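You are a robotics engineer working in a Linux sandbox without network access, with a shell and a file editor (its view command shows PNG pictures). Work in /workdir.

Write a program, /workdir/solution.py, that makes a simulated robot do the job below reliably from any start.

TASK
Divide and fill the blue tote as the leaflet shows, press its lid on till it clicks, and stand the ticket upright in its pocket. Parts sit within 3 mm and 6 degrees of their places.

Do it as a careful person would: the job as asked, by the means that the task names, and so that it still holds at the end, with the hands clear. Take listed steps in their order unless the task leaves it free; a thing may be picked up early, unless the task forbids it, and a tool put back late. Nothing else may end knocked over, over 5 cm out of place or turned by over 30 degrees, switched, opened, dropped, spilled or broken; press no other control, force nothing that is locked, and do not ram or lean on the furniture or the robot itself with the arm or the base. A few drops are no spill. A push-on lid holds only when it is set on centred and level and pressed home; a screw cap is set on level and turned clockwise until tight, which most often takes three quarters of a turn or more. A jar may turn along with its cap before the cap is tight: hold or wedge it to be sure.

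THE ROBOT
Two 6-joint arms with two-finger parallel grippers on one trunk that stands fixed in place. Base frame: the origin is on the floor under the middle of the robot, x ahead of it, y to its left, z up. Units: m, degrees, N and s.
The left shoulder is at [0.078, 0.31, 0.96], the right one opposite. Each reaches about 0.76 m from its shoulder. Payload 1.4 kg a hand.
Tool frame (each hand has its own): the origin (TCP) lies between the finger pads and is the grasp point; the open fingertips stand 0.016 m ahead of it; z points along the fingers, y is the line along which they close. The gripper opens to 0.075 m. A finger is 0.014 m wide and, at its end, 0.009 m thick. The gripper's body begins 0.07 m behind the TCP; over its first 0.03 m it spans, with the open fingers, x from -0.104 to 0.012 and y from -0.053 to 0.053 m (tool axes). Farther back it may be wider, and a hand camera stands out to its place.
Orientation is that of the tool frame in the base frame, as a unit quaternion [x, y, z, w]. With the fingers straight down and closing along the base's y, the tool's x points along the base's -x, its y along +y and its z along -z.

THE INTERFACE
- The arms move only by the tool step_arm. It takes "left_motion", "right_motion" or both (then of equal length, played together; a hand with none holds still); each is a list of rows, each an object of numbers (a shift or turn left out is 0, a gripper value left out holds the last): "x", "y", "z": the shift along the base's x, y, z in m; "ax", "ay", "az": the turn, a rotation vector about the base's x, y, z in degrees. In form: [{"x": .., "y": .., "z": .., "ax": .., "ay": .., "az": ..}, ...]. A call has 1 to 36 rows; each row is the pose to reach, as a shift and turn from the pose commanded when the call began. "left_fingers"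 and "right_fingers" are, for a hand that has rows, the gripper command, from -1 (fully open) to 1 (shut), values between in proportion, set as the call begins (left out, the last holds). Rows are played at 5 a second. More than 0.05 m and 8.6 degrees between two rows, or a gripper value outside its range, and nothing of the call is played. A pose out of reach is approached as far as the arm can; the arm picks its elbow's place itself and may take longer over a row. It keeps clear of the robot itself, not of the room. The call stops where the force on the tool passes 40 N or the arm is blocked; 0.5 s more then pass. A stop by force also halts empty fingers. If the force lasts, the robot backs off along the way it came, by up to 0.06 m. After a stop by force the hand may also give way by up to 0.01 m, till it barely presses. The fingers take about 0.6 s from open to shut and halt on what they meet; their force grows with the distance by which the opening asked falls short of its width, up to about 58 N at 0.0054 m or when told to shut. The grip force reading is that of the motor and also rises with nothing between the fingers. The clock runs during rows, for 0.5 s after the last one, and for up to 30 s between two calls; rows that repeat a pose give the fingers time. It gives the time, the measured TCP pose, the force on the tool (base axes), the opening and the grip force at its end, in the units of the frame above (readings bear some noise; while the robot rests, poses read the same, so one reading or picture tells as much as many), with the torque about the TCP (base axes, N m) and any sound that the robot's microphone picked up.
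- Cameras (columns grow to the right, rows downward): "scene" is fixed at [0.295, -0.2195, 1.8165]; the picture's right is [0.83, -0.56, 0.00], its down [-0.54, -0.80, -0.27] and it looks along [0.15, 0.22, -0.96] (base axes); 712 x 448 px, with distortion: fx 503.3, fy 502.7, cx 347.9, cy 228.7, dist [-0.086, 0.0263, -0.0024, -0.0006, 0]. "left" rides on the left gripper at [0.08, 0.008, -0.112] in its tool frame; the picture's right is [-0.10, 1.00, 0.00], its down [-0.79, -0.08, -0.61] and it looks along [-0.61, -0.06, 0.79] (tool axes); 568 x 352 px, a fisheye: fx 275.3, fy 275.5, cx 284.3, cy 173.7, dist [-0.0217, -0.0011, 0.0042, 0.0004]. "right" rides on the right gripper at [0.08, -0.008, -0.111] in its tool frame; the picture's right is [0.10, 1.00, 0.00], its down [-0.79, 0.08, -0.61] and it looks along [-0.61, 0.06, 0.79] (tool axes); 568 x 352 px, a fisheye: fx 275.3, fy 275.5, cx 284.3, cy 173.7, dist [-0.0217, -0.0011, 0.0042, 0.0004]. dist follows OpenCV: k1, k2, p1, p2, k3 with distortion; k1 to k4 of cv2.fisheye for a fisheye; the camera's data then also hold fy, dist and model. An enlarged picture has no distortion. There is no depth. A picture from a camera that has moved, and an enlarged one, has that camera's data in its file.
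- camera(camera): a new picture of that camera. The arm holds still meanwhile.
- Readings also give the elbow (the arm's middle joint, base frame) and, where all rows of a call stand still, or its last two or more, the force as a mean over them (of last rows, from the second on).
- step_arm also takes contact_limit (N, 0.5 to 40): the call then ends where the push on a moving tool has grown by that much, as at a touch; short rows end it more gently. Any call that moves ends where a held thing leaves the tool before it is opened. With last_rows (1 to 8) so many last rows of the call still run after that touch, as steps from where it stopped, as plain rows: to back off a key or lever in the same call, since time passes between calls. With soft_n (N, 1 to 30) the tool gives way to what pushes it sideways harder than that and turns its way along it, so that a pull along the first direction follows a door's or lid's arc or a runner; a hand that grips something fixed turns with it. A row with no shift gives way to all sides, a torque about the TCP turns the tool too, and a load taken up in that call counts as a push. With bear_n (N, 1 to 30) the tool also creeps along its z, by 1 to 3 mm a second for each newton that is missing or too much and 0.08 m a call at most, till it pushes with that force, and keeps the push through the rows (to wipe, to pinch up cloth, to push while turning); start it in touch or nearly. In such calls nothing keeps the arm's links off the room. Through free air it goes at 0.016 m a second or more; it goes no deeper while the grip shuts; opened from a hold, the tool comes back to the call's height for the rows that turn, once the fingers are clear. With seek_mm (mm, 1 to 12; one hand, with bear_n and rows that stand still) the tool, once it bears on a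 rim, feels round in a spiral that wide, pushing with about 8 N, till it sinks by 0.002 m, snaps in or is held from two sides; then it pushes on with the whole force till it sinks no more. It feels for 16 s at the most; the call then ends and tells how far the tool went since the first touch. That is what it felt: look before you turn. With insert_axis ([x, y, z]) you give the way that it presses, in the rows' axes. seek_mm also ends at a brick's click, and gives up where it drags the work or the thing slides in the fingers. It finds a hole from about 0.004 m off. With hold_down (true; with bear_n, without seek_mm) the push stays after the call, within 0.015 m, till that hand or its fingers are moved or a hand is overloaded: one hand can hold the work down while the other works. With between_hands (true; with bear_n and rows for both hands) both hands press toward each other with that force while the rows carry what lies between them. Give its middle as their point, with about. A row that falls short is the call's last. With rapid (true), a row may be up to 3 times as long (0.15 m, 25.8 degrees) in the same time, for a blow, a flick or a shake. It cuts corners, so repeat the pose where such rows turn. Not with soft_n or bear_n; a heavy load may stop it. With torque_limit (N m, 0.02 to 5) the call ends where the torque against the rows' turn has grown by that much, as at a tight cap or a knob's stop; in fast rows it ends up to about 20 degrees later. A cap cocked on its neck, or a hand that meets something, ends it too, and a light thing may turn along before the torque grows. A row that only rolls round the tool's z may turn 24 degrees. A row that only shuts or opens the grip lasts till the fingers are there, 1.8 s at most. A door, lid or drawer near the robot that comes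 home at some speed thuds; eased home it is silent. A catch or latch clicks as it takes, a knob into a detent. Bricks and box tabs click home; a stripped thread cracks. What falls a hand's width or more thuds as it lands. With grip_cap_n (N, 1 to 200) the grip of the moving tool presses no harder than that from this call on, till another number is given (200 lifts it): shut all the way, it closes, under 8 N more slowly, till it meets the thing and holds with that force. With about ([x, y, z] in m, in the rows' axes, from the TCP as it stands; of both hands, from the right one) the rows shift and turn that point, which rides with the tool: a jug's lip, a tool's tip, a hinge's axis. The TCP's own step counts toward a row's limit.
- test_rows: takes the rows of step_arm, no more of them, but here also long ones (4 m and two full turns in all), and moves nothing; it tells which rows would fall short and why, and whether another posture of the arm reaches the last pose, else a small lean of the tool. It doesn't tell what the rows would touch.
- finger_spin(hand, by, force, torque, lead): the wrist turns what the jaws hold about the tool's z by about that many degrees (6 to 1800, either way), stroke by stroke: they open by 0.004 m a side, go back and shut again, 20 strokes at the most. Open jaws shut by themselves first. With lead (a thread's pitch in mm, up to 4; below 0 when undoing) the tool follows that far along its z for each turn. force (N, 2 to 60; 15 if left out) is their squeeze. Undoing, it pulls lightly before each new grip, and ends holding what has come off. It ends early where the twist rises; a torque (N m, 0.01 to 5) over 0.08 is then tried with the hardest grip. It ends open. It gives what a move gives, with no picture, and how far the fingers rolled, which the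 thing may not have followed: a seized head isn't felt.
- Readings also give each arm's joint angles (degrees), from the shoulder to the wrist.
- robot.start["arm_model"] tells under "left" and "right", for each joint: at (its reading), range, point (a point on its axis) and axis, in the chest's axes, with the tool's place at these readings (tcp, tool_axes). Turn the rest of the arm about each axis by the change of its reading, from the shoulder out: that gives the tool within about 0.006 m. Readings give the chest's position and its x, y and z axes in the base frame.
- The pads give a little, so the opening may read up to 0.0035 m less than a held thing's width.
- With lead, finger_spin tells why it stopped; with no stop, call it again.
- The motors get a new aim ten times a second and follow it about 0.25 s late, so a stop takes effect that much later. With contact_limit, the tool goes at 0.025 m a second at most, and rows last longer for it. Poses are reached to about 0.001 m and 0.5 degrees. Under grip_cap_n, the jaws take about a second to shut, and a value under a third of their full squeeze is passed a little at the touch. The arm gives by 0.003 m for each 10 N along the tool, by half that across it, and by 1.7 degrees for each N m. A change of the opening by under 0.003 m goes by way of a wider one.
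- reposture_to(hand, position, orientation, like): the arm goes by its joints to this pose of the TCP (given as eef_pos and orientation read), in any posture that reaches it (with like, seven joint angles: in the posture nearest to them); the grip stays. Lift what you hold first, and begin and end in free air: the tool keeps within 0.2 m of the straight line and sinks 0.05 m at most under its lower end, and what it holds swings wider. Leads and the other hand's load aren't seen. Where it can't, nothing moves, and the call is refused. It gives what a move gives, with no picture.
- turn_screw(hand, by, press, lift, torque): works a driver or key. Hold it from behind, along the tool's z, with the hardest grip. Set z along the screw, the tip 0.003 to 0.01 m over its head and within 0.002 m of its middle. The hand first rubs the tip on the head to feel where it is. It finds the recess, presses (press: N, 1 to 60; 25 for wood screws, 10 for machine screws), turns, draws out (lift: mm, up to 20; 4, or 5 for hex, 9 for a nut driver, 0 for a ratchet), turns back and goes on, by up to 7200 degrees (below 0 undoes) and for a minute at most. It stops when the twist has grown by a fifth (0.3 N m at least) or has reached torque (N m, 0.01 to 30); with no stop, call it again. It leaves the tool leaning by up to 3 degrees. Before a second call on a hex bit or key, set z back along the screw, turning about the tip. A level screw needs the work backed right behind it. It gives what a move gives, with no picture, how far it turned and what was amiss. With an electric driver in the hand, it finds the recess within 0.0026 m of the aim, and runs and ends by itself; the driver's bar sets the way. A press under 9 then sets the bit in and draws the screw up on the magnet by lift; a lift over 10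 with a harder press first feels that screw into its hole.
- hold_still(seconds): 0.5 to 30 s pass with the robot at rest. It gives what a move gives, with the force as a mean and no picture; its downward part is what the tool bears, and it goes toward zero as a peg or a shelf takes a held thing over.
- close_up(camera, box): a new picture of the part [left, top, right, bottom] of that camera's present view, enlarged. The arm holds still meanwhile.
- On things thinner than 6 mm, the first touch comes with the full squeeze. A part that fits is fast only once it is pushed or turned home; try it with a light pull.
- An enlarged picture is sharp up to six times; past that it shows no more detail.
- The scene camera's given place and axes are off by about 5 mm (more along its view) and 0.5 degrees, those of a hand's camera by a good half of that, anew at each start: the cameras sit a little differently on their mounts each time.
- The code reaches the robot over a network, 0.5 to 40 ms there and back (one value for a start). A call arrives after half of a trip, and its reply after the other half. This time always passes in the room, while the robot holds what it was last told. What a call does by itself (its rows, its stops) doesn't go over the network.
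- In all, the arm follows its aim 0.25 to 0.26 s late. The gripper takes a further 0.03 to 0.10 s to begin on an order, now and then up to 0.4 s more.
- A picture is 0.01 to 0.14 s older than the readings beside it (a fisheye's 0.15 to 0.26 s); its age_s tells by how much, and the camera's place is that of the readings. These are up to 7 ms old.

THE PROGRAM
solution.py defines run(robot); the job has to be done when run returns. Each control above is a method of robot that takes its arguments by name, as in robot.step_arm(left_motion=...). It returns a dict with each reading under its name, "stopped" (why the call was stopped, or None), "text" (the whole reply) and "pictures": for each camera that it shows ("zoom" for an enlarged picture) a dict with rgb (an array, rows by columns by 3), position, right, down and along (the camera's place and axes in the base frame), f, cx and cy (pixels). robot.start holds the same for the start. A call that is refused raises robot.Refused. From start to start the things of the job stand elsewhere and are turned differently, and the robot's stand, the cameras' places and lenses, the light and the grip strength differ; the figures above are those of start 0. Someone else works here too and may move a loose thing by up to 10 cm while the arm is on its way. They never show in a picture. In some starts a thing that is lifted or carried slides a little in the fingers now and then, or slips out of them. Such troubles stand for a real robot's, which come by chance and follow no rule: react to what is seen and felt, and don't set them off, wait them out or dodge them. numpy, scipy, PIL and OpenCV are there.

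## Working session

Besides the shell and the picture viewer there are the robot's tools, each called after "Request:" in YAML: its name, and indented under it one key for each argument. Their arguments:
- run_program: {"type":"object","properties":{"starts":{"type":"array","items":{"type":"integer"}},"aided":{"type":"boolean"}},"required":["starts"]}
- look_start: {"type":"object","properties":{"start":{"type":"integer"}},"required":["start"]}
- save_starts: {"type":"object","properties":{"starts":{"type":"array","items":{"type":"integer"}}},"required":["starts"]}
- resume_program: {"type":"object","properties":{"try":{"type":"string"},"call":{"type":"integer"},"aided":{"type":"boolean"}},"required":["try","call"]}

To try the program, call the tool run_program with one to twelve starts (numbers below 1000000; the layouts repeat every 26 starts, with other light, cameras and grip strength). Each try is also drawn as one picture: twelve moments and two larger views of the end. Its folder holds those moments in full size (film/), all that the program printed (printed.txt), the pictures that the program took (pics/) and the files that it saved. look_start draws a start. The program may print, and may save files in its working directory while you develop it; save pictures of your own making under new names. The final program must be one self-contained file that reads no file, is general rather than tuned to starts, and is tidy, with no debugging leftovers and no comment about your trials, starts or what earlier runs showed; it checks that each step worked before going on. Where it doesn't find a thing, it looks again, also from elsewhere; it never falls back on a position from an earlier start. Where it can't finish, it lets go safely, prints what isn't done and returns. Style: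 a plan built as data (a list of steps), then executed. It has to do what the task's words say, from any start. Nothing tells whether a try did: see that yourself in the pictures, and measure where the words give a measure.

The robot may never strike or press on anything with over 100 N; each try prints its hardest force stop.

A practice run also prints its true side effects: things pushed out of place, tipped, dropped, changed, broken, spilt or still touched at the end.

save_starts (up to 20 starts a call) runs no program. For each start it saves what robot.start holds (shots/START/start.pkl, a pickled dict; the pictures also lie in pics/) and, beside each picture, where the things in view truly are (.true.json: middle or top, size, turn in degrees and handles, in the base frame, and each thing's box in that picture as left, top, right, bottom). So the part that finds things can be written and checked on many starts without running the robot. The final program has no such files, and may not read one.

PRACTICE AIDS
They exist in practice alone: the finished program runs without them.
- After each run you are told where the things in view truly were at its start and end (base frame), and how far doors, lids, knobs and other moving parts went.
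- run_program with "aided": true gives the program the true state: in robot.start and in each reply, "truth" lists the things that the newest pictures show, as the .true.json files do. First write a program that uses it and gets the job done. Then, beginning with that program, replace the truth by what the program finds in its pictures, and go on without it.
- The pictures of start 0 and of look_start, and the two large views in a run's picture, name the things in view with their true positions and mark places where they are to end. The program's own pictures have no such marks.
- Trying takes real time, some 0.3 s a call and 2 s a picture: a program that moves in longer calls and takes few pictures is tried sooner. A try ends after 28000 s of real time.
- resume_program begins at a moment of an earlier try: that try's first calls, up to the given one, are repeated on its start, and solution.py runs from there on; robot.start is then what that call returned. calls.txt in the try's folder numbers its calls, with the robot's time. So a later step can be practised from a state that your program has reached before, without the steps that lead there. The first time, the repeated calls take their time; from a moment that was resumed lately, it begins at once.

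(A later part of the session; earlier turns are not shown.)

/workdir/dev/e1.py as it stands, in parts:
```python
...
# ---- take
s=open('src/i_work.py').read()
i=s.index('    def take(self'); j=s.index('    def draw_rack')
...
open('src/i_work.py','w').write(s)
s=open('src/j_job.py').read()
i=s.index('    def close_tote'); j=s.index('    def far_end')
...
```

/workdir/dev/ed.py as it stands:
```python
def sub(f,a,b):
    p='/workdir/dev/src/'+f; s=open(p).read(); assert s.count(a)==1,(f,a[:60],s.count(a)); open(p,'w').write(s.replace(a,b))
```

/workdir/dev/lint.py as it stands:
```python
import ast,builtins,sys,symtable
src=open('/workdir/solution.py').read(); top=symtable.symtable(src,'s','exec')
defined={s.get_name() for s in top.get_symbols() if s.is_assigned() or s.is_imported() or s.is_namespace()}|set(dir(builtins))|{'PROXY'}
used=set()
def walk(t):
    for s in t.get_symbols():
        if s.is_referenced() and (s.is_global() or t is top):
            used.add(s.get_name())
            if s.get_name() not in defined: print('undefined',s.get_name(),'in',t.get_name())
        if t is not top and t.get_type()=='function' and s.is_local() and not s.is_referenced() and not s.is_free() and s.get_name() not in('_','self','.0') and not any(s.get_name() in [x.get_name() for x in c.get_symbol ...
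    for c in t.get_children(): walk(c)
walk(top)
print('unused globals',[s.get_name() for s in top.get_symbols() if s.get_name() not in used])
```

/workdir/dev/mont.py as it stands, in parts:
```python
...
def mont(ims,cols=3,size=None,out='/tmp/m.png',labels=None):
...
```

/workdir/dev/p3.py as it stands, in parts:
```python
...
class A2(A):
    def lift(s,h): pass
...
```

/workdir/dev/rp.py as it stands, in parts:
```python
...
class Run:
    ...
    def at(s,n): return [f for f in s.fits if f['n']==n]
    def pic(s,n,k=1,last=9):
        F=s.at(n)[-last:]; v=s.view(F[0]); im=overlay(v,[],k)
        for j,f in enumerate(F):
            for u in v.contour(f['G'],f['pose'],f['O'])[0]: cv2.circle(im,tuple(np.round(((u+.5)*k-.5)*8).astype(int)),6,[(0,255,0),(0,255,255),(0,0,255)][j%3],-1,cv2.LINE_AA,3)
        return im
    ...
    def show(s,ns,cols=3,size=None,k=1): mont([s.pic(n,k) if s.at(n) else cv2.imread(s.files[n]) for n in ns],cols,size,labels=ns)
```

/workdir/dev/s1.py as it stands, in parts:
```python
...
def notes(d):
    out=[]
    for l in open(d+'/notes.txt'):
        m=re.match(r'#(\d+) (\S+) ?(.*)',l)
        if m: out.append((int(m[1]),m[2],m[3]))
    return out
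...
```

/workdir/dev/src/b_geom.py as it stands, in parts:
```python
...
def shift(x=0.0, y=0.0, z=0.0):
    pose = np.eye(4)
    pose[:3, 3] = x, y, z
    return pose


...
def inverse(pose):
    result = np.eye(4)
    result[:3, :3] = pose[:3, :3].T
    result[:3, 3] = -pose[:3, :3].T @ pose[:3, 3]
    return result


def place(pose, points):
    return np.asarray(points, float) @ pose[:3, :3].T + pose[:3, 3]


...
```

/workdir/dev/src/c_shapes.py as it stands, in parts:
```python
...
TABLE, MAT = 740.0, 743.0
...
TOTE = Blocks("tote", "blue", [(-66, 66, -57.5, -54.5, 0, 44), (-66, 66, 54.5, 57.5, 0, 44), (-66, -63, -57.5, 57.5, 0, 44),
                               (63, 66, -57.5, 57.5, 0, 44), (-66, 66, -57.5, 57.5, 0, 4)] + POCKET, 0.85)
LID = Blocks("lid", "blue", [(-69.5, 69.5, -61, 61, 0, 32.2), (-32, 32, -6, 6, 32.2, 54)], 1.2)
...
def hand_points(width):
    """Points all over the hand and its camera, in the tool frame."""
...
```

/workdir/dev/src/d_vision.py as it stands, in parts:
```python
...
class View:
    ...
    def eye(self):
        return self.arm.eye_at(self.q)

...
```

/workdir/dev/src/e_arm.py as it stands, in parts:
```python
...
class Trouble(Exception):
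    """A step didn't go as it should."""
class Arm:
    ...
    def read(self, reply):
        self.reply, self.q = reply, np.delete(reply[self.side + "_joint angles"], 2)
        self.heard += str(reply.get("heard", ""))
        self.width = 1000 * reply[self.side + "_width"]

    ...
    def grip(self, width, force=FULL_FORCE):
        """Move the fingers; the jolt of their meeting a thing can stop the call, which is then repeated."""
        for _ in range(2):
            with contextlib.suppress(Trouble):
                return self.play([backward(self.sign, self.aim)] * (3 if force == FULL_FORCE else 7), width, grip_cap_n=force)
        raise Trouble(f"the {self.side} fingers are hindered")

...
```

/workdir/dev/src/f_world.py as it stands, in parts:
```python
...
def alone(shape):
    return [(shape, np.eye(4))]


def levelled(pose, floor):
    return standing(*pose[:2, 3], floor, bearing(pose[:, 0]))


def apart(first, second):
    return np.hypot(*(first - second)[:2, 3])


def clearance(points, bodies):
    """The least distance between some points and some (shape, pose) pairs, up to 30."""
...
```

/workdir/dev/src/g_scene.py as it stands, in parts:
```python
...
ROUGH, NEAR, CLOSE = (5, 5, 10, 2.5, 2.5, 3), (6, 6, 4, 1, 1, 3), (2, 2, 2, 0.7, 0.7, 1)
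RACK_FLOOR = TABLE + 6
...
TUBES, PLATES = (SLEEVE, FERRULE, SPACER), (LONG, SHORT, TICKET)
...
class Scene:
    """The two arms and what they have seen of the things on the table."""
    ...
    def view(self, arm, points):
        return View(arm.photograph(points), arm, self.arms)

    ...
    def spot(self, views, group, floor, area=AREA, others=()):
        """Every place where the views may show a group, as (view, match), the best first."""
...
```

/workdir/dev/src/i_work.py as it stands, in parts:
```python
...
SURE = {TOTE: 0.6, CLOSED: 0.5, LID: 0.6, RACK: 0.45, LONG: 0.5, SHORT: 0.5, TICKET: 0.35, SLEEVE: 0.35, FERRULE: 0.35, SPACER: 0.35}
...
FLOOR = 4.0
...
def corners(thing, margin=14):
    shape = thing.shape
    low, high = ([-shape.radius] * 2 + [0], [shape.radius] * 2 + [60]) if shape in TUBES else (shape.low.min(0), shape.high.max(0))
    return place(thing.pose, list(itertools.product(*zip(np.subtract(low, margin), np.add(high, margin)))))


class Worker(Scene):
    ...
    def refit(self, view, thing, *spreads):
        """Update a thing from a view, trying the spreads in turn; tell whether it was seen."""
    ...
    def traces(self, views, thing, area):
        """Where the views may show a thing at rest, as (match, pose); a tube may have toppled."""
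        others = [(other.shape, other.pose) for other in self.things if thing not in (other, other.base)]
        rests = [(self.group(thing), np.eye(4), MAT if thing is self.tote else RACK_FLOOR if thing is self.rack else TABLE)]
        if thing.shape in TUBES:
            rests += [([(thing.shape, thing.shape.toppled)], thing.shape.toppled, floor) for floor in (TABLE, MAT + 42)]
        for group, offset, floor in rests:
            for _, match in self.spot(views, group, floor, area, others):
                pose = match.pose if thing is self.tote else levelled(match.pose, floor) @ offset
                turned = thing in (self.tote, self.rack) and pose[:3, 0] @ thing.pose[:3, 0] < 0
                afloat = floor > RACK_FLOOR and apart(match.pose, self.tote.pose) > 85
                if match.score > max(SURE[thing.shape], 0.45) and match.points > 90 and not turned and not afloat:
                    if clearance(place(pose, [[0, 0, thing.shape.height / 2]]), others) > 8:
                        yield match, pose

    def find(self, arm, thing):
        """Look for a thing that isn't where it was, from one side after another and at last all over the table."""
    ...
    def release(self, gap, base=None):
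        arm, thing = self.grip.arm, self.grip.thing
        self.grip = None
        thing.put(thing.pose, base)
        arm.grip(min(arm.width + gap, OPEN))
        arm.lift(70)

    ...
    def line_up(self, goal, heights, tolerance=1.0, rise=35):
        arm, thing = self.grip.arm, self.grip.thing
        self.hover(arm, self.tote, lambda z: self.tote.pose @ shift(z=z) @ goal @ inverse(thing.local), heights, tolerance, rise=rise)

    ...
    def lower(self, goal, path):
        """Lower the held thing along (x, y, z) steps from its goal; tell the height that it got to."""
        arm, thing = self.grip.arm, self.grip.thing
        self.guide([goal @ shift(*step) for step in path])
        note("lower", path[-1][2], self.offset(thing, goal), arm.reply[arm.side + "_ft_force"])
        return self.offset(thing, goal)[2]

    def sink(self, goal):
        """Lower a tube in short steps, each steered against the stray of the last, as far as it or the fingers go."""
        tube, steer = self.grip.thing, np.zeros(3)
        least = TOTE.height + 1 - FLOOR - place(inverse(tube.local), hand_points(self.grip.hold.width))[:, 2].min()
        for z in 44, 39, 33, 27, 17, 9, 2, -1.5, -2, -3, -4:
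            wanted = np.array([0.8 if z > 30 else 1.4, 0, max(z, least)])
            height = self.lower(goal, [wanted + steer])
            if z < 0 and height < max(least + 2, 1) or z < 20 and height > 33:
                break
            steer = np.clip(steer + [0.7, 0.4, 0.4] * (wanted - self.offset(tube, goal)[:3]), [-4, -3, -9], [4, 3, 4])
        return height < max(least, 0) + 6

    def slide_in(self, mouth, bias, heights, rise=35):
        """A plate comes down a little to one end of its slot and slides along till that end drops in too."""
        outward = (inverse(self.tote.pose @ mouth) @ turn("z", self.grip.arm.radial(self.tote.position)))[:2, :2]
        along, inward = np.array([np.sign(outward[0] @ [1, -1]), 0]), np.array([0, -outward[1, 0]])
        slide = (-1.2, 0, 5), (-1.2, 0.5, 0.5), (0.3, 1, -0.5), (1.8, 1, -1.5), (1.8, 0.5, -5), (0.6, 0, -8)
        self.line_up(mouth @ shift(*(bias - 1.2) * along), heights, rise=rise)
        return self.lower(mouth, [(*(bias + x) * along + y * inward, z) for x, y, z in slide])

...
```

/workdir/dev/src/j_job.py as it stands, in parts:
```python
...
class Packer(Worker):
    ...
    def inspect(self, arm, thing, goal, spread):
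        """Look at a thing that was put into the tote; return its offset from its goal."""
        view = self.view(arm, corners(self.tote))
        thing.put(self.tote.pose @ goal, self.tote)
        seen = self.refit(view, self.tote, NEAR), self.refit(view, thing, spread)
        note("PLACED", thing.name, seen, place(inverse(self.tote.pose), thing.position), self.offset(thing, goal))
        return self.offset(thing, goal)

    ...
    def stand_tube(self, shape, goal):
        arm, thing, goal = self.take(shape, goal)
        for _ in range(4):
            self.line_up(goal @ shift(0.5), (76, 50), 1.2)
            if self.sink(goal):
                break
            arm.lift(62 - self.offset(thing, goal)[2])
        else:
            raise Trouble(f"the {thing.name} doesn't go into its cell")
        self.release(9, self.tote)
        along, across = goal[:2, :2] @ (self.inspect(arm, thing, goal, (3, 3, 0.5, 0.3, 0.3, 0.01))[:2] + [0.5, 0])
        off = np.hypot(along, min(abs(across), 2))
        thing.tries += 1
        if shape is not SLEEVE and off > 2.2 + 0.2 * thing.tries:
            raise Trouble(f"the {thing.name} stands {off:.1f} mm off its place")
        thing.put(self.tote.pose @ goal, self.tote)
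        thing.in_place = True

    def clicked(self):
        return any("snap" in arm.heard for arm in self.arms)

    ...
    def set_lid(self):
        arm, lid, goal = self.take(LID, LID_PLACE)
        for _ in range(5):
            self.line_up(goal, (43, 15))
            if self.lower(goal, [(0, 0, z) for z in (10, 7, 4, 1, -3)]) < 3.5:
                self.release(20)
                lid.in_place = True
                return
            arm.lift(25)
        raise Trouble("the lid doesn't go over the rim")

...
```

```bash
cd /workdir/dev; python3 - <<'E'
from ed import sub
s=open('src/i_work.py').read()
a=s.index('    def sink(self, goal):'); b=s.index('    def slide_in(')
s=s[:a]+'''    def sink(self, goal, heights, ahead=0.0):
        """Lower the held thing to one height after another, each step steered against the stray of the last."""
        steer = np.zeros(3)
        for z in heights:
            wanted = np.array([ahead if z < 30 else ahead / 2, 0, z])
            self.lower(goal, [wanted + steer])
            yield z, self.offset(self.grip.thing, goal)
            steer = np.clip(steer + [0.65, 0.55, 0.4] * (wanted - self.offset(self.grip.thing, goal)[:3]), [-4, -4, -9], 4)

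'''+s[b:]
open('src/i_work.py','w').write(s)
sub('j_job.py','''        for _ in range(4):
            self.line_up(goal @ shift(0.5), (76, 50), 1.2)
            if self.sink(goal):
                break
            arm.lift(62 - self.offset(thing, goal)[2])
        else:
            raise Trouble(f"the {thing.name} doesn't go into its cell")
        self.release(9, self.tote)
        along, across = goal[:2, :2] @ (self.inspect(arm, thing, goal, (3, 3, 0.5, 0.3, 0.3, 0.01))[:2] + [0.5, 0])''',
'''        for _ in range(4):
            self.line_up(goal @ shift(0.5), (76, 50), 1.2)
            if self.lower_tube(thing, goal):
                break
            arm.lift(62 - self.offset(thing, goal)[2])
        else:
            raise Trouble(f"the {thing.name} doesn't go into its cell")
        self.release(9, self.tote)
        along, across = goal[:2, :2] @ (self.inspect(arm, thing, goal, (3, 3, 0.5, 0.3, 0.3, 0.01))[:2] + [0.7, 0])''')
sub('j_job.py','''    def clicked(self):''','''    def lower_tube(self, tube, goal):
        """Lower a tube till it stands, or till the fingers are just above the dividers; tell whether it got so far."""
        least = TOTE.height + 1 - FLOOR - place(inverse(tube.local), hand_points(self.grip.hold.width))[:, 2].min()
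        for z, offset in self.sink(goal, np.maximum((44, 39, 33, 27, 17, 9, 2, -1.5, -2, -3, -4), least), 1.4):
            if z < max(least + 0.1, 0) and offset[2] < max(least + 2, 1) or z < 20 and offset[2] > 33:
                break
        return offset[2] < max(least, 0) + 6

    def clicked(self):''')
sub('j_job.py','''            self.line_up(goal, (43, 15))
            if self.lower(goal, [(0, 0, z) for z in (10, 7, 4, 1, -3)]) < 3.5:
                self.release(20)
                lid.in_place = True
                return
            arm.lift(25)
''','''            self.line_up(goal, (50, 35), 1.2)
            for z, offset in self.sink(goal, (30, 25, 20, 15, 11, 9, 6, 3, 0, -2, -3, -4)):
                if z == 15:
                    self.refit(self.view(arm, corners(self.tote)), self.tote, CLOSE)
                if z < 0 and offset[2] < 2.5 and np.hypot(*offset[:2]) < 2.5:
                    self.release(20)
                    lid.in_place = True
                    return
                if offset[2] > z + 12:
                    break
            arm.lift(45 - offset[2])
''')
sub('i_work.py','''        if thing.shape in TUBES:
            rests += [([(thing.shape, thing.shape.toppled)], thing.shape.toppled, floor) for floor in (TABLE, MAT + 42)]
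        for group, offset, floor in rests:
            for _, match in self.spot(views, group, floor, area, others):
                pose = match.pose if thing is self.tote else levelled(match.pose, floor) @ offset
                turned = thing in (self.tote, self.rack) and pose[:3, 0] @ thing.pose[:3, 0] < 0
                afloat = floor > RACK_FLOOR and apart(match.pose, self.tote.pose) > 85
                if match.score > max(SURE[thing.shape], 0.45) and match.points > 90 and not turned and not afloat:
                    if clearance(place(pose, [[0, 0, thing.shape.height / 2]]), others) > 8:
                        yield match, pose''','''        if thing.shape in TUBES:
            rests += [([(thing.shape, thing.shape.toppled)], thing.shape.toppled, floor) for floor in (TABLE, MAT + 42)]
        if thing is self.lid:
            rests += [(alone(LID), np.eye(4), MAT + 42)]
        for group, offset, floor in rests:
            for _, match in self.spot(views, group, floor, area, others):
                pose = match.pose if thing in (self.tote, self.lid) else levelled(match.pose, floor) @ offset
                turned = thing in (self.tote, self.rack) and pose[:3, 0] @ thing.pose[:3, 0] < 0
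                afloat = floor > RACK_FLOOR and apart(match.pose, self.tote.pose) > 85 or abs(match.pose[2, 3] - floor) > 20
                if match.score > max(SURE[thing.shape], 0.45) and match.points > 90 and not turned and not afloat:
                    if clearance(place(pose, [[0, 0, 45 if thing is self.lid else thing.shape.height / 2]]), others) > 8:
                        yield match, pose''')
E
grep -h "FOUND" ../runs/0{27,29,30,32,33}*/notes.txt | awk '{print $3}' | sort | uniq -c; python3 - <<'E'
import os; os.chdir('/workdir/dev')
from s1 import *
R=Run('033_start105'); F=[f for f in R.fits if 406<f['n']<420]; V=[R.view(f) for f in {f['n']:f for f in F}.values()]
f=R.at(405)[0]; print(len(V))
for v,m in Scene.spot(None,V+[R.view(f)],alone(LID),MAT+42,f['guess'][:2,3]+[[-200],[200]],f['O'])[:6]: print('%.2f'%m.score,m.points,show(m.pose))
print(show(f['guess']))
R=Run('033_start29');print([(n,r) for n,k,r in notes(R.dir) if k=='PLACED' and 'ticket' in r]); n=R.fits[-1]['n']; a=R.pic(n,1,2)
R=Run('033_start111');print([(n,r) for n,k,r in notes(R.dir) if k=='PLACED' and 'ticket' in r]); n=R.fits[-1]['n']; mont([a,R.pic(n,1,2)],2)
E
```

```text
      2 black
      4 chrome
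      1 lid
     18 rack
     22 red
      1 short
      6 tote
7
0.90 318 [346.46 200.29 784.27   3.12  -0.47 160.17]
0.93 248 [345.43 199.95 785.19   4.17  -0.36 159.96]
0.86 322 [346.29 199.82 784.4    3.29  -0.37 160.  ]
0.83 337 [345.95 200.96 784.4    3.21  -0.39 160.02]
0.88 231 [344.82 199.71 786.06   4.3    0.15 159.89]
0.71 316 [346.2  199.18 785.12   2.32  -0.84 160.39]
[349.05 204.52 785.58   2.05   0.01 -19.84]
[(466, 'ticket True [ 0.1  0.7  1.7  0.5 -0.8  0.1] 0.0')]
[(500, 'ticket True [0.2 0.4 2.8 3.8 0.8 0. ] 0.0')]
```

View /tmp/m.png

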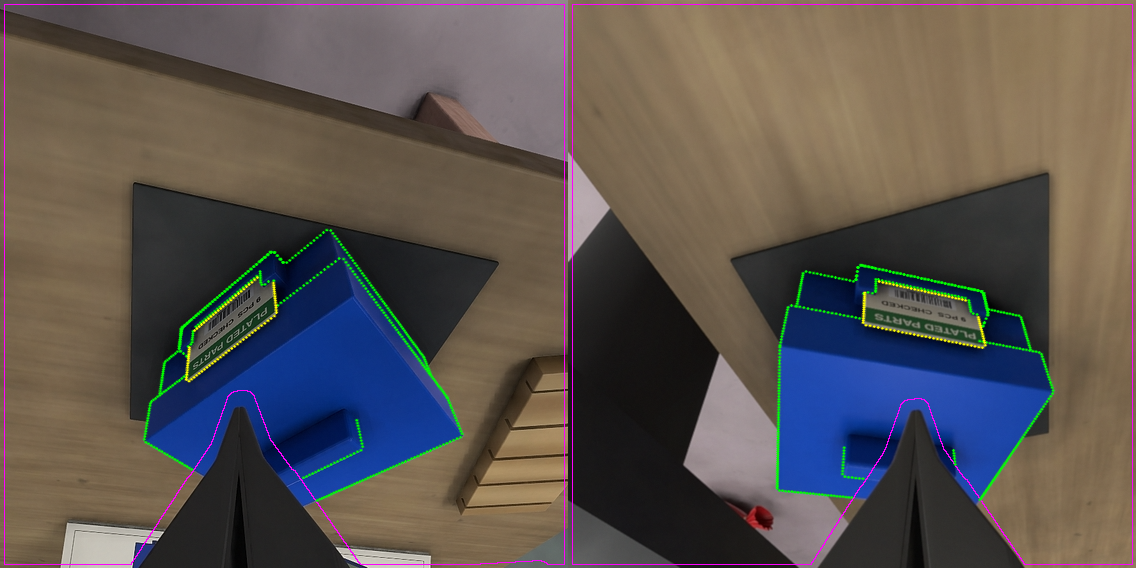

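```bash
cd /workdir/dev && sh build.sh xa.py && python3 lint.py | grep -v "unused local"; wc -l src/* ../solution.py; cat build.sh; cat xa.py
```

```text
1595 solution.py
unused globals ['save', 'restore']
    14 src/a_head.py
    93 src/b_geom.py
   156 src/c_shapes.py
   237 src/d_vision.py
   170 src/e_arm.py
    77 src/f_world.py
   144 src/g_scene.py
    81 src/h_plan.py
   289 src/i_work.py
   240 src/j_job.py
    38 src/k_run.py
  1595 ../solution.py
  3134 total
cd /workdir; if [ -z "$1" ]; then cat dev/src/[a-y]_*.py > solution.py; else cat dev/src/[a-y]_*.py dev/devtail.py dev/$1 > solution.py; fi; python3 -c "import ast;ast.parse(open('solution.py').read())"; wc -l solution.py
LOUD=('FOUND','RELAY','DROP','FEW','DRAW')
def main(robot): job(robot)
```

```bash
cd /workdir/dev && cat src/a_head.py src/b_geom.py src/c_shapes.py src/d_vision.py
```

```text
"""Divide and fill the blue tote, press its lid on and stand the ticket in its pocket.

Lengths are in millimetres and angles in degrees; poses are 4x4 matrices.
"""
import contextlib
import functools
import itertools

import cv2
import numpy as np
from scipy.optimize import least_squares
from scipy.spatial.transform import Rotation


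# ---------------------------------------------------------------- poses and kinematics

def shift(x=0.0, y=0.0, z=0.0):
    pose = np.eye(4)
    pose[:3, 3] = x, y, z
    return pose


def twist(vector):
    """The pose of a shift and a rotation vector."""
    pose = shift(*vector[:3])
    pose[:3, :3] = cv2.Rodrigues(np.radians(np.array(vector[3:], float)))[0]
    return pose


def untwist(pose):
    return np.r_[pose[:3, 3], Rotation.from_matrix(pose[:3, :3]).as_rotvec(degrees=True)]


def turn(axis, angle):
    i, j = {"x": (1, 2), "y": (2, 0), "z": (0, 1)}[axis]
    pose = np.eye(4)
    pose[i, i] = pose[j, j] = np.cos(np.radians(angle))
    pose[j, i] = np.sin(np.radians(angle))
    pose[i, j] = -pose[j, i]
    return pose


def inverse(pose):
    result = np.eye(4)
    result[:3, :3] = pose[:3, :3].T
    result[:3, 3] = -pose[:3, :3].T @ pose[:3, 3]
    return result


def place(pose, points):
    return np.asarray(points, float) @ pose[:3, :3].T + pose[:3, 3]


def bearing(vector):
    return np.degrees(np.arctan2(vector[1], vector[0]))


def wrap(angle):
    return (angle + 180) % 360 - 180


def tilt_of(pose):
    return np.degrees(np.arccos(np.clip(pose[2, 2], -1, 1)))


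def standing(x, y, z, yaw=0.0):
    return shift(x, y, z) @ turn("z", yaw)


def pointing(heading, tilt=0.0, lean=0.0):
    """Fingers down, the camera looking along `heading`; `tilt` raises the fingers that way."""
    return turn("z", heading) @ turn("y", -tilt) @ turn("x", lean) @ turn("y", 180)


UPPER_ARM, FOREARM, ELBOW_BEND, WRIST, HAND, HAND_OFFSET, SHOULDER = 264, 252.24, 13.76, 74, 166, 44.6, 20
JOINT_LOW = np.array([-148, -15, 34, -88, 2, -113])
JOINT_HIGH = np.array([72, 118, 150, 87, 178, 113])


def arm_base(sign):
    return np.array([60.0, 300.0 * sign, 960.0])


def forward(sign, q):
    """The tool's pose at six joint angles; sign is 1 for the left arm and -1 for the right."""
    return (shift(*arm_base(sign)) @ turn("z", -sign * q[0]) @ shift(SHOULDER)
            @ turn("y", q[1]) @ shift(z=UPPER_ARM) @ turn("y", q[2] - ELBOW_BEND) @ shift(z=FOREARM)
            @ turn("y", q[3] + ELBOW_BEND) @ shift(z=WRIST) @ turn("x", sign * (90 - q[4]))
            @ turn("z", -sign * q[5]) @ shift(HAND_OFFSET, 0, HAND))


def backward(sign, pose):
    """The joint angles for a pose; the elbow is straight where the pose is too far away."""
    wrist = place(pose, [-HAND_OFFSET, 0, -HAND]) - arm_base(sign)
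    swing = bearing(wrist)
    hand = turn("z", -swing) @ pose
    pitch = np.degrees(np.arctan2(hand[0, 2], hand[2, 2])) % 360
    yaw = -np.degrees(np.arcsin(np.clip(hand[1, 2], -1, 1)))
    roll = bearing((turn("x", -yaw) @ turn("y", -pitch) @ hand)[:, 0])
    out = np.hypot(*wrist[:2]) - SHOULDER - WRIST * np.sin(np.radians(pitch))
    up = wrist[2] - WRIST * np.cos(np.radians(pitch))
    bend = np.arccos(np.clip((out**2 + up**2 - UPPER_ARM**2 - FOREARM**2) / (2 * UPPER_ARM * FOREARM), -1, 1))
    lift = np.degrees(np.arctan2(out, up) - np.arctan2(FOREARM * np.sin(bend), UPPER_ARM + FOREARM * np.cos(bend)))
    elbow = np.degrees(bend) + ELBOW_BEND
    return np.array([-sign * swing, lift, elbow, pitch - lift - elbow, 90 - sign * yaw, -sign * roll])


# ---------------------------------------------------------------- the things' shapes

TABLE, MAT = 740.0, 743.0


class Blocks:
    """A body of boxes (x0, x1, y0, y1, z0, z1) with rounded edges; the first box holds its top face."""

    def __init__(self, name, colour, boxes, bevel, corner=1.5):
        self.name, self.colour, self.bevel = name, colour, bevel
        boxes = np.array(boxes, float)
        self.low, self.high = boxes[:, 0::2], boxes[:, 1::2]
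        self.height, self.span = self.high[0, 2], np.hypot(*abs(boxes[:, :4]).max(0).reshape(2, 2).max(1))
        samples = []
        for low, high in zip(self.low, self.high):
            for axis, side1, side2 in itertools.product(range(3), (-1, 1), (-1, 1)):
                along, normal1, normal2 = np.roll(np.eye(3), -axis, 0) * [[1], [side1], [side2]]
                middle = (low + high + (high - low) * (normal1 + normal2)) / 2
                half = (high - low)[axis] / 2 - corner
                for step in np.linspace(-half, half, max(0, int(half) + 1)):
                    point = middle + along * step
                    beside = point + 0.1 * np.array([normal1 + normal2, normal1 - normal2, normal2 - normal1])
                    if self.distance(beside).min() > 0:
                        samples.append([point, along, normal1, normal2])
        self.edges = np.array(samples).transpose(1, 0, 2)

    def distance(self, points):
        outside = np.maximum(self.low[..., None] - points.T, points.T - self.high[..., None])
        return (np.linalg.norm(np.maximum(outside, 0), axis=1) + np.minimum(outside.max(1), 0)).min(0)

    def hides(self, eye, points):
        ray = (eye - points)[:, None] + 1e-9
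        near, far = (self.low - points[:, None]) / ray, (self.high - points[:, None]) / ray
        enter, leave = np.minimum(near, far).max(2), np.maximum(near, far).min(2)
        return ((leave > np.maximum(enter, 0)) & (enter < 1)).any(1)

    def outline(self, eye, grazing):
        """Points of the contour as seen from `eye`, with its direction and its outward direction.

        A face doesn't count where the sine of the angle at which it is seen is under `grazing`.
        """
        points, along, normal1, normal2 = self.edges
        sight = eye - points
        outward = np.cross(along, sight)
        outward *= (np.sign((outward * (normal1 + normal2)).sum(1)) / np.linalg.norm(outward, axis=1))[:, None]
        least = grazing * np.linalg.norm(sight, axis=1)
        keep = ((sight * normal1).sum(1) > least) != ((sight * normal2).sum(1) > least)
        keep[keep] = ~self.hides(eye, (points + 0.2 * (normal1 + normal2))[keep])
        return (points + self.bevel * (outward - normal1 - normal2))[keep], along[keep], outward[keep]

    def top_edge(self, every=5):
        """Points on the edge of the top face, with their outward directions."""
        points, along, normal1, normal2 = self.edges
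        keep = (points[:, 2] == self.height) & (normal1[:, 2] + normal2[:, 2] > 0) & (along[:, 2] == 0)
        return points[keep][::every], (normal1 + normal2)[keep][::every] * [1, 1, 0]


class Comb(Blocks):
    """A slotted block, known by the edges of its top face alone."""

    def outline(self, eye, grazing):
        points, outward = self.top_edge(2)
        return points, np.cross([0, 0, 1], outward), outward


class Tube:
    """An open tube that stands on its origin."""
    height = 60.0

    def __init__(self, name, colour, radius, wall):
        self.name, self.colour, self.radius, self.wall, self.span = name, colour, radius, wall, radius
        angles = np.radians(np.arange(0, 360, 7.5))
        self.spokes = np.c_[np.cos(angles), np.sin(angles), 0 * angles]
        self.toppled = shift(-30, 0, radius) @ turn("y", 90)

    def distance(self, points):
        outside = np.array([np.hypot(*points[:, :2].T) - self.radius, abs(points[:, 2] - 30) - 30])
        return np.hypot(*np.maximum(outside, 0)) + np.minimum(outside.max(0), 0)

    def hides(self, eye, points):
        ray = eye - points
        ends = np.sort((np.array([[0.0], [self.height]]) - points[:, 2]) / (ray[:, 2] + 1e-9), axis=0).clip(0, 1)
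        nearest = (-(points * ray)[:, :2].sum(1) / ((ray[:, :2] ** 2).sum(1) + 1e-9)).clip(*ends)
        return (ends[1] > ends[0]) & (np.hypot(*(points + ray * nearest[:, None])[:, :2].T) < self.radius)

    def outline(self, eye, grazing):
        rim, normals = self.top_edge(1)
        near = self.spokes[self.spokes @ eye > self.radius * 1.2]
        points, outward = [], []
        for z, up in (0, -1), (self.height, 1):
            facing = (eye[2] - z) * up > 0
            points.append((rim * [1, 1, 0] if facing else near * self.radius) + [0, 0, z])
            outward.append(normals if facing else near + [0, 0, up])
        for side in (-1, 1):
            angle = np.radians(bearing(eye)) + side * np.arccos(min(1, self.radius / np.hypot(*eye[:2])))
            spoke = np.tile([np.cos(angle), np.sin(angle), 0], (24, 1))
            points.append(spoke * self.radius + np.outer(np.linspace(3, 57, 24), [0, 0, 1]))
            outward.append(spoke)
        points, outward = np.vstack(points), np.vstack(outward)
        along = np.cross([0, 0, 1], outward)
        along[-48:] = 0, 0, 1
        return points, along, outward

    def top_edge(self, every=2):
        spokes = self.spokes[::every]
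        points = np.vstack([spokes * self.radius, spokes * (self.radius - self.wall)])
        return points + [0, 0, self.height], np.vstack([spokes, -spokes])


def slotted(name, colour, half, slots, low, high):
    """A divider, 3 thick and 38 high, with two slots from `low` to `high`."""
    ends = [-half] + [slot + side for slot in slots for side in (-1.85, 1.85)] + [half]
    tabs = [(x0, x1, -1.5, 1.5, 0, 38) for x0, x1 in zip(ends[::2], ends[1::2])]
    spine = (-half, half, -1.5, 1.5) + ((high, 38) if high < 38 else (0, low))
    return Blocks(name, colour, tabs + [spine], 0.5, 2.5)


POCKET = [(-37, 37, -62.5, -57.5, 0, 22), (-37, -33, -68, -57.5, 0, 22), (33, 37, -68, -57.5, 0, 22),
          (-37, -27, -68, -65.5, 0, 22), (27, 37, -68, -65.5, 0, 22), (-37, 37, -68, -65.5, 0, 8),
          (-37, 37, -68, -57.5, 0, 4)]
TOTE = Blocks("tote", "blue", [(-66, 66, -57.5, -54.5, 0, 44), (-66, 66, 54.5, 57.5, 0, 44), (-66, -63, -57.5, 57.5, 0, 44),
                               (63, 66, -57.5, 57.5, 0, 44), (-66, 66, -57.5, 57.5, 0, 4)] + POCKET, 0.85)
LID = Blocks("lid", "blue", [(-69.5, 69.5, -61, 61, 0, 32.2), (-32, 32, -6, 6, 32.2, 54)], 1.2)
CLOSED = Blocks("closed tote", "blue", [(-69.5, 69.5, -61, 61, 38, 70.2), (-32, 32, -6, 6, 70.2, 92),
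                                        (-66, 66, -57.5, 57.5, 0, 38)] + POCKET, 1.1)
FILLED = Blocks("filled tote", "blue", [(-76, 76, -68, 68, 0, 64)], 0)
LONG = slotted("long divider", "grey", 62.5, (-21.5, 21.5), 19, 38)
SHORT = slotted("short divider", "yellow", 54, (-24, 13), 0, 19)
TICKET = Blocks("ticket", "paper", [(-32, 32, -0.5, 0.5, 0, 44)], 0.1)
TEETH = [-92] + [slot + side for slot in range(-76, 77, 38) for side in (-1.6, 1.6)] + [92]
RACK = Comb("rack", "wood", [(-40, 40, y0, y1, -6, 11.5) for y0, y1 in zip(TEETH[::2], TEETH[1::2])], 0)
SLEEVE = Tube("red sleeve", "red", 18, 3.0)
FERRULE = Tube("chrome ferrule", "chrome", 15, 2.5)
SPACER = Tube("black tube", "black", 12.5, 2.5)


def hand_pieces(width, tip=0):
    """The corners of the hand's convex pieces in the tool frame, with fingers at least `tip` thick."""
    sections = [(16, -6, 2), (-10, -35, 6.5), (-25, -55, 12), (-62, -104, 25)]
    pieces = []
    for side, pair in itertools.product((-1, 1), zip(sections, sections[1:])):
        pieces.append([(x, side * (width / 2 + y), z) for z, back, thick in pair
                       for x in (6, back) for y in (0, max(thick, tip))])
    pieces.append([(x, y, z) for z in (-62, -100) for x in (12, -104) for y in (-53, 53)])
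    return np.array(pieces, float)


@functools.cache
def hand_points(width):
    """Points all over the hand and its camera, in the tool frame."""
    camera = [(x, y, z) for x, z in ((93, -104), (109, -124), (73, -121), (90, -140)) for y in (-26, 26)]
    ramps = [np.linspace([1, 0], [0, 1], count) for count in (6, 7, 3)]
    weights = np.einsum("ai,bj,ck->abcijk", *ramps).reshape(-1, 8)
    return np.vstack([weights @ piece for piece in list(hand_pieces(width, 9)) + [camera]])


# ---------------------------------------------------------------- finding things in pictures

def ramp(value, low, high):
    return np.clip((value - low) / (high - low), 0, 1)


def likeness(colour, rgb):
    """How well each pixel suits a thing of that colour, from 0 to 1."""
    red, green, blue = np.moveaxis(rgb, -1, 0)
    bright = np.maximum(np.maximum(red, green), blue)
    scale = bright + 15
    if colour == "blue":
        return ramp((blue - np.maximum(red, green)) / scale, 0.15, 0.35)
    if colour == "red":
        return ramp((red - np.maximum(green, blue)) / scale, 0.25, 0.45)
    if colour == "yellow":
        return np.interp((np.minimum(red, green) - blue) / scale, (0, 0.15, 0.3, 0.45), (0, 0.35, 0.35, 1)).astype(np.float32)
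    if colour == "wood":
        return ramp((red - blue) / scale, 0.12, 0.22) * ramp((green - blue) / scale, 0.5, 0.4) * ramp(bright, 30, 90)
    plain = ramp((bright - np.minimum(np.minimum(red, green), blue)) / scale, 0.35, 0.2)
    if colour == "grey":
        return plain * ramp((blue - red) / scale, -0.18, -0.06) * ramp(bright, 45, 75)
    if colour == "paper":
        return np.maximum(likeness("grey", rgb), ramp((green - np.maximum(red, blue)) / scale, 0.05, 0.2))
    if colour == "black":
        return plain * ramp(bright, 140, 95)
    return np.ones_like(bright)


def edge_strength(step, inside, outside):
    """How much a colour step looks like the border of a thing whose colour lies inside."""
    return step / (step + 10) * inside * (1 - 0.4 * outside)


def peaks(totals, grid, floor, yaws, count):
    """The standing poses with the highest totals, given for each yaw and grid point."""
    best, found = totals.max(0), []
    while len(found) < count and best.max() > 0.25:
        index = np.unravel_index(best.argmax(), best.shape)
        found.append(standing(*grid[index][:2], floor, yaws[totals[:, index[0], index[1]].argmax()]))
        best[np.linalg.norm(grid - grid[index], axis=2) < 20] = 0
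    return found


class View:
    """An enlarged picture of a hand camera, with the part that the hands leave free."""

    def __init__(self, picture, arm, hands):
        self.arm, self.q = arm, arm.q
        self.focal, self.centre = picture["f"], np.array([picture["cx"], picture["cy"]])
        self.rgb = cv2.GaussianBlur(picture["rgb"].astype(np.float32), (0, 0), 0.8)
        self.free = np.zeros(self.rgb.shape[:2], np.uint8)
        self.free[4:-4, 4:-4] = 1
        for hand in hands:
            for piece in hand_pieces(hand.width):
                pixels, depth = self.project(place(hand.pose, piece))
                if depth.min() > 5:
                    hull = cv2.convexHull(pixels.clip(-1e4, 1e4).astype(np.int32))
                    cv2.fillConvexPoly(self.free, hull, 0)
                    cv2.polylines(self.free, [hull], True, 0, int(4 * self.focal / max(depth.mean(), 120)) + 1)

    @property
    def eye(self):
        return self.arm.eye_at(self.q)

    def project(self, points):
        local = place(inverse(self.eye), points)
        return self.centre + self.focal * local[..., :2] / np.maximum(local[..., 2:], 1), local[..., 2]

    def sample(self, image, pixels, mode=cv2.INTER_LINEAR):
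        return cv2.remap(image, pixels.astype(np.float32), None, mode)

    def shows(self, points):
        pixels, depth = self.project(points)
        free = self.sample(self.free, pixels.reshape(-1, *pixels.shape[-2:]), cv2.INTER_NEAREST)
        return (depth > 20) & (free.reshape(depth.shape) > 0)

    def lattice(self, area, height, cell):
        """A level grid of points over as much of an area as the view shows."""
        def grid(low, high, step):
            return np.stack(np.meshgrid(*map(np.arange, low, high, (step, step)), height), -1)[:, :, 0]

        rough = grid(*area, 15).reshape(-1, 3)
        rough = rough[self.shows(rough), :2] if self.shows(rough).any() else rough[:1, :2]
        return grid(rough.min(0) - 15, rough.max(0) + 15, cell)

    def search(self, group, floor, area, yaws, cell, count):
        """Likely standing poses of a group within `area`, from the edge of its top face."""
        height = group[0][0].height
        group = [(shape, pose) for shape, pose in group if abs(shape.height - height) < 8]
        grid = self.lattice(area, floor + height, cell)
        seen = self.shows(grid)
        plan = self.sample(self.rgb, self.project(grid)[0])
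        directions = [np.array([np.cos(a), np.sin(a)]) for a in np.arange(16) * np.pi / 8]
        slack = np.ones((3, 3) if len(yaws) > 1 else (1, 1), np.uint8)

        def moved(image, by):
            return cv2.warpAffine(image, np.float32([[1, 0, -by[0]], [0, 1, -by[1]]]), image.shape[1::-1],
                                  borderMode=cv2.BORDER_REPLICATE)

        steps = [np.linalg.norm(moved(plan, way) - moved(plan, -way), axis=2) for way in directions[:8]]
        evidence = {}
        for colour in {shape.colour for shape, _ in group}:
            like = likeness(colour, plan)
            for k, way in enumerate(directions):
                strength = edge_strength(steps[k % 8], moved(like, -way), moved(like, way))
                evidence[colour, k] = np.pad(cv2.dilate(np.where(seen, strength, np.float32(0.15)), slack), 100)
        totals = np.zeros((len(yaws),) + seen.shape, np.float32)
        rows, columns = seen.shape
        for total, yaw in zip(totals, yaws):
            used = 0
            for shape, pose in group:
                pose = turn("z", yaw) @ pose
                points, normals = shape.top_edge()
                for point, normal in zip(place(pose, points), normals @ pose[:3, :3].T):
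                    column, row = np.round(point[:2] / cell).astype(int) + 100
                    total += evidence[shape.colour, round(bearing(normal) / 22.5) % 16][row:row + rows, column:column + columns]
                used += len(points)
            total /= used
        return peaks(totals, grid, floor, yaws, count)

    def search_toppled(self, tube, floor, area, count):
        """Likely places of a tube on its side, from the two lines and two arcs that bound it."""
        grid, yaws = self.lattice(area, floor + tube.radius, 3), np.arange(0, 180, 12)
        sight = self.eye[:3, 3] - grid
        totals = np.zeros((len(yaws),) + grid.shape[:2], np.float32)
        for total, yaw in zip(totals, yaws):
            axis = turn("z", yaw)[:3, 0]
            side = np.cross(axis, sight)
            side /= np.linalg.norm(side, axis=2, keepdims=True)
            front = np.cross(side, axis) * np.sign(sight @ axis)[..., None]
            border = [(along * axis + sign * tube.radius * side, sign * side) for along in (-20, 0, 20) for sign in (-1, 1)]
            for end, (across, bulge) in itertools.product((-1, 1), ((-0.5, 0.87), (0.5, 0.87))):
                spoke = across * side - end * bulge * front
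                border.append((30 * end * axis + tube.radius * spoke, 0.6 * (end * axis + spoke)))
            for point, outward in border:
                inside, outside = (self.sample(self.rgb, self.project(grid + point + way * outward)[0]) for way in (-2.2, 2.2))
                strength = edge_strength(np.linalg.norm(inside - outside, axis=2) / 2, *likeness(tube.colour, np.stack([inside, outside])))
                total += np.where(self.shows(grid + point), strength, 0.15) / len(border)
        return peaks(totals, grid, floor, yaws, count)

    def contour(self, group, pose, others, grazing=0):
        """The visible contour of a group: pixels, normals, colours and how the pose moves them."""
        eye = self.eye[:3, 3]
        bodies = [(shape, pose @ offset) for shape, offset in group] + list(others)
        parts, colours = [], []
        for index, (shape, at) in enumerate(bodies[:len(group)]):
            points, along, outward = shape.outline(place(inverse(at), eye), grazing)
            points, along, outward = place(at, points), along @ at[:3, :3].T, outward @ at[:3, :3].T
            keep = self.shows(points) if len(points) else np.zeros(0, bool)
            for other, there in bodies[:index] + bodies[index + 1:]:
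                local = inverse(there)
                keep[keep] = ~other.hides(place(local, eye), place(local, points[keep]))
            parts.append(np.stack([points, along, outward])[:, keep])
            colours += [shape.colour] * keep.sum()
        points, along, outward = np.concatenate(parts, axis=1)
        pixels, depth = self.project(points)
        tangent = self.project(points + 0.1 * along)[0] - pixels
        normal = tangent[:, ::-1] * [1, -1] / (np.linalg.norm(tangent, axis=1, keepdims=True) + 1e-12)
        normal *= np.sign(((self.project(points + 0.1 * outward)[0] - pixels) * normal).sum(1))[:, None]
        local = place(inverse(pose), points)
        slope = np.stack([((self.project(place(pose @ twist(step), local))[0] - pixels) * normal).sum(1) / 0.01
                          for step in 0.01 * np.eye(6)], 1)
        return pixels, normal, np.array(colours), slope, depth

    def edges(self, pixels, normal, colours, reach):
        """The strongest edges along each normal: their offsets in pixels and their strengths."""
        offsets = np.arange(-reach - 3, reach + 4)
        line = pixels[:, None] + offsets[None, :, None] * normal[:, None]
        across = (normal[:, ::-1] * [1, -1])[:, None]
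        rgb = sum(self.sample(self.rgb, line + k * across) for k in (-1.5, 0, 1.5)) / 3
        like = np.zeros(rgb.shape[:2], np.float32)
        for colour in set(colours):
            like[colours == colour] = likeness(colour, rgb[colours == colour])
        step = np.linalg.norm(rgb[:, 2:] - rgb[:, :-2], axis=2)
        before, peak, after = step[:, 1:-3], step[:, 2:-2], step[:, 3:-1]
        strength = edge_strength(peak, np.maximum(like[:, 1:-5], like[:, 2:-4]), like[:, 5:-1])
        strength *= (peak >= before) & (peak > after) & (self.sample(self.free, line[:, 3:-3], cv2.INTER_NEAREST) > 0)
        exact = offsets[3:-3] + 0.5 * (before - after) / np.minimum(before - 2 * peak + after, -1e-6)
        best = np.argsort(-strength, axis=1)[:, :6]
        return np.take_along_axis(exact, best, 1), np.take_along_axis(strength, best, 1)

    def fit(self, group, guess, spread, others=()):
        """Match a group to the picture; a blue wall seen at a flat angle may mirror the table and not show."""
        matches = [self.match(group, guess, spread, others, grazing) for grazing in ((0, 0.2) if group[0][0].colour == "blue" else (0,))]
        return max(matches, key=lambda match: match.merit - 0.02 * np.square(untwist(inverse(guess) @ match.pose) / spread).sum())

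    def match(self, group, guess, spread, others, grazing):
        """Lay a group's contour on the picture's edges, from a guess with the given standard deviations."""
        random = np.random.default_rng(0)
        pose, prior = guess, np.diag(1 / np.square(np.array(spread, float)))
        scatter = np.linalg.inv(prior)
        for stage in range(4):
            pixels, normal, colours, slope, depth = self.contour(group, pose, others, grazing)
            if len(pixels) < 20:
                return Match(guess, prior, 0.0, len(pixels))
            blur = np.sqrt(((slope @ scatter) * slope).sum(1))
            offsets, strengths = self.edges(pixels, normal, colours, int(np.clip(2.5 * np.percentile(blur, 90), 4, 90)))
            away = untwist(inverse(guess) @ pose)
            change = np.zeros(6)
            if stage < 2:
                some = slice(None, None, len(pixels) // 150 + 1)
                for _ in range(3):
                    width = np.maximum(0.4 * np.sqrt(((slope[some] @ scatter) * slope[some]).sum(1)), 1.2)[:, None]
                    trials = np.vstack([change, random.multivariate_normal(change, scatter, 400)])
                    miss = ((trials @ slope[some].T)[..., None] - offsets[some]) / width
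                    merit = (strengths[some] / (1 + miss**2)).max(2).mean(1)
                    merit -= 0.004 * (((trials + away) @ prior) * (trials + away)).sum(1)
                    elite = trials[np.argsort(-merit)[:12]]
                    scatter = 0.2 * scatter + 0.6 * np.cov(elite.T)
                    change = elite[:3].mean(0)
            unit = np.maximum(0.25 * self.focal / depth, 0.8)
            for width in (3, 2, 1.5, 1, 1) if stage else ():
                miss = offsets - (slope @ change)[:, None]
                merit = strengths / (1 + (miss / (width * unit[:, None]))**2)**2
                pick = np.arange(len(pixels)), merit.argmax(1)
                weight = merit[pick] / (1.5 * unit)**2
                information = slope.T @ (weight[:, None] * slope) + prior
                change += np.linalg.solve(information, slope.T @ (weight * miss[pick]) - prior @ (away + change))
            pose = pose @ twist(change)
            if stage:
                scatter = 9 * np.linalg.inv(information)
        return Match(pose, information, float(np.minimum(merit[pick] / 0.4, 1).mean()), len(pixels))


class Match:
    """A fitted pose, its information matrix, and the share of its contour points that lie on edges."""

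    def __init__(self, pose, information, score, points):
        self.pose, self.information, self.score, self.points = pose, information, score, points
        self.merit = score * points / (points + 100)

    def flipped(self):
        signs = np.array([-1, -1, 1, -1, -1, 1])
        return Match(self.pose @ turn("z", 180), self.information * np.outer(signs, signs), self.score, self.points)
```

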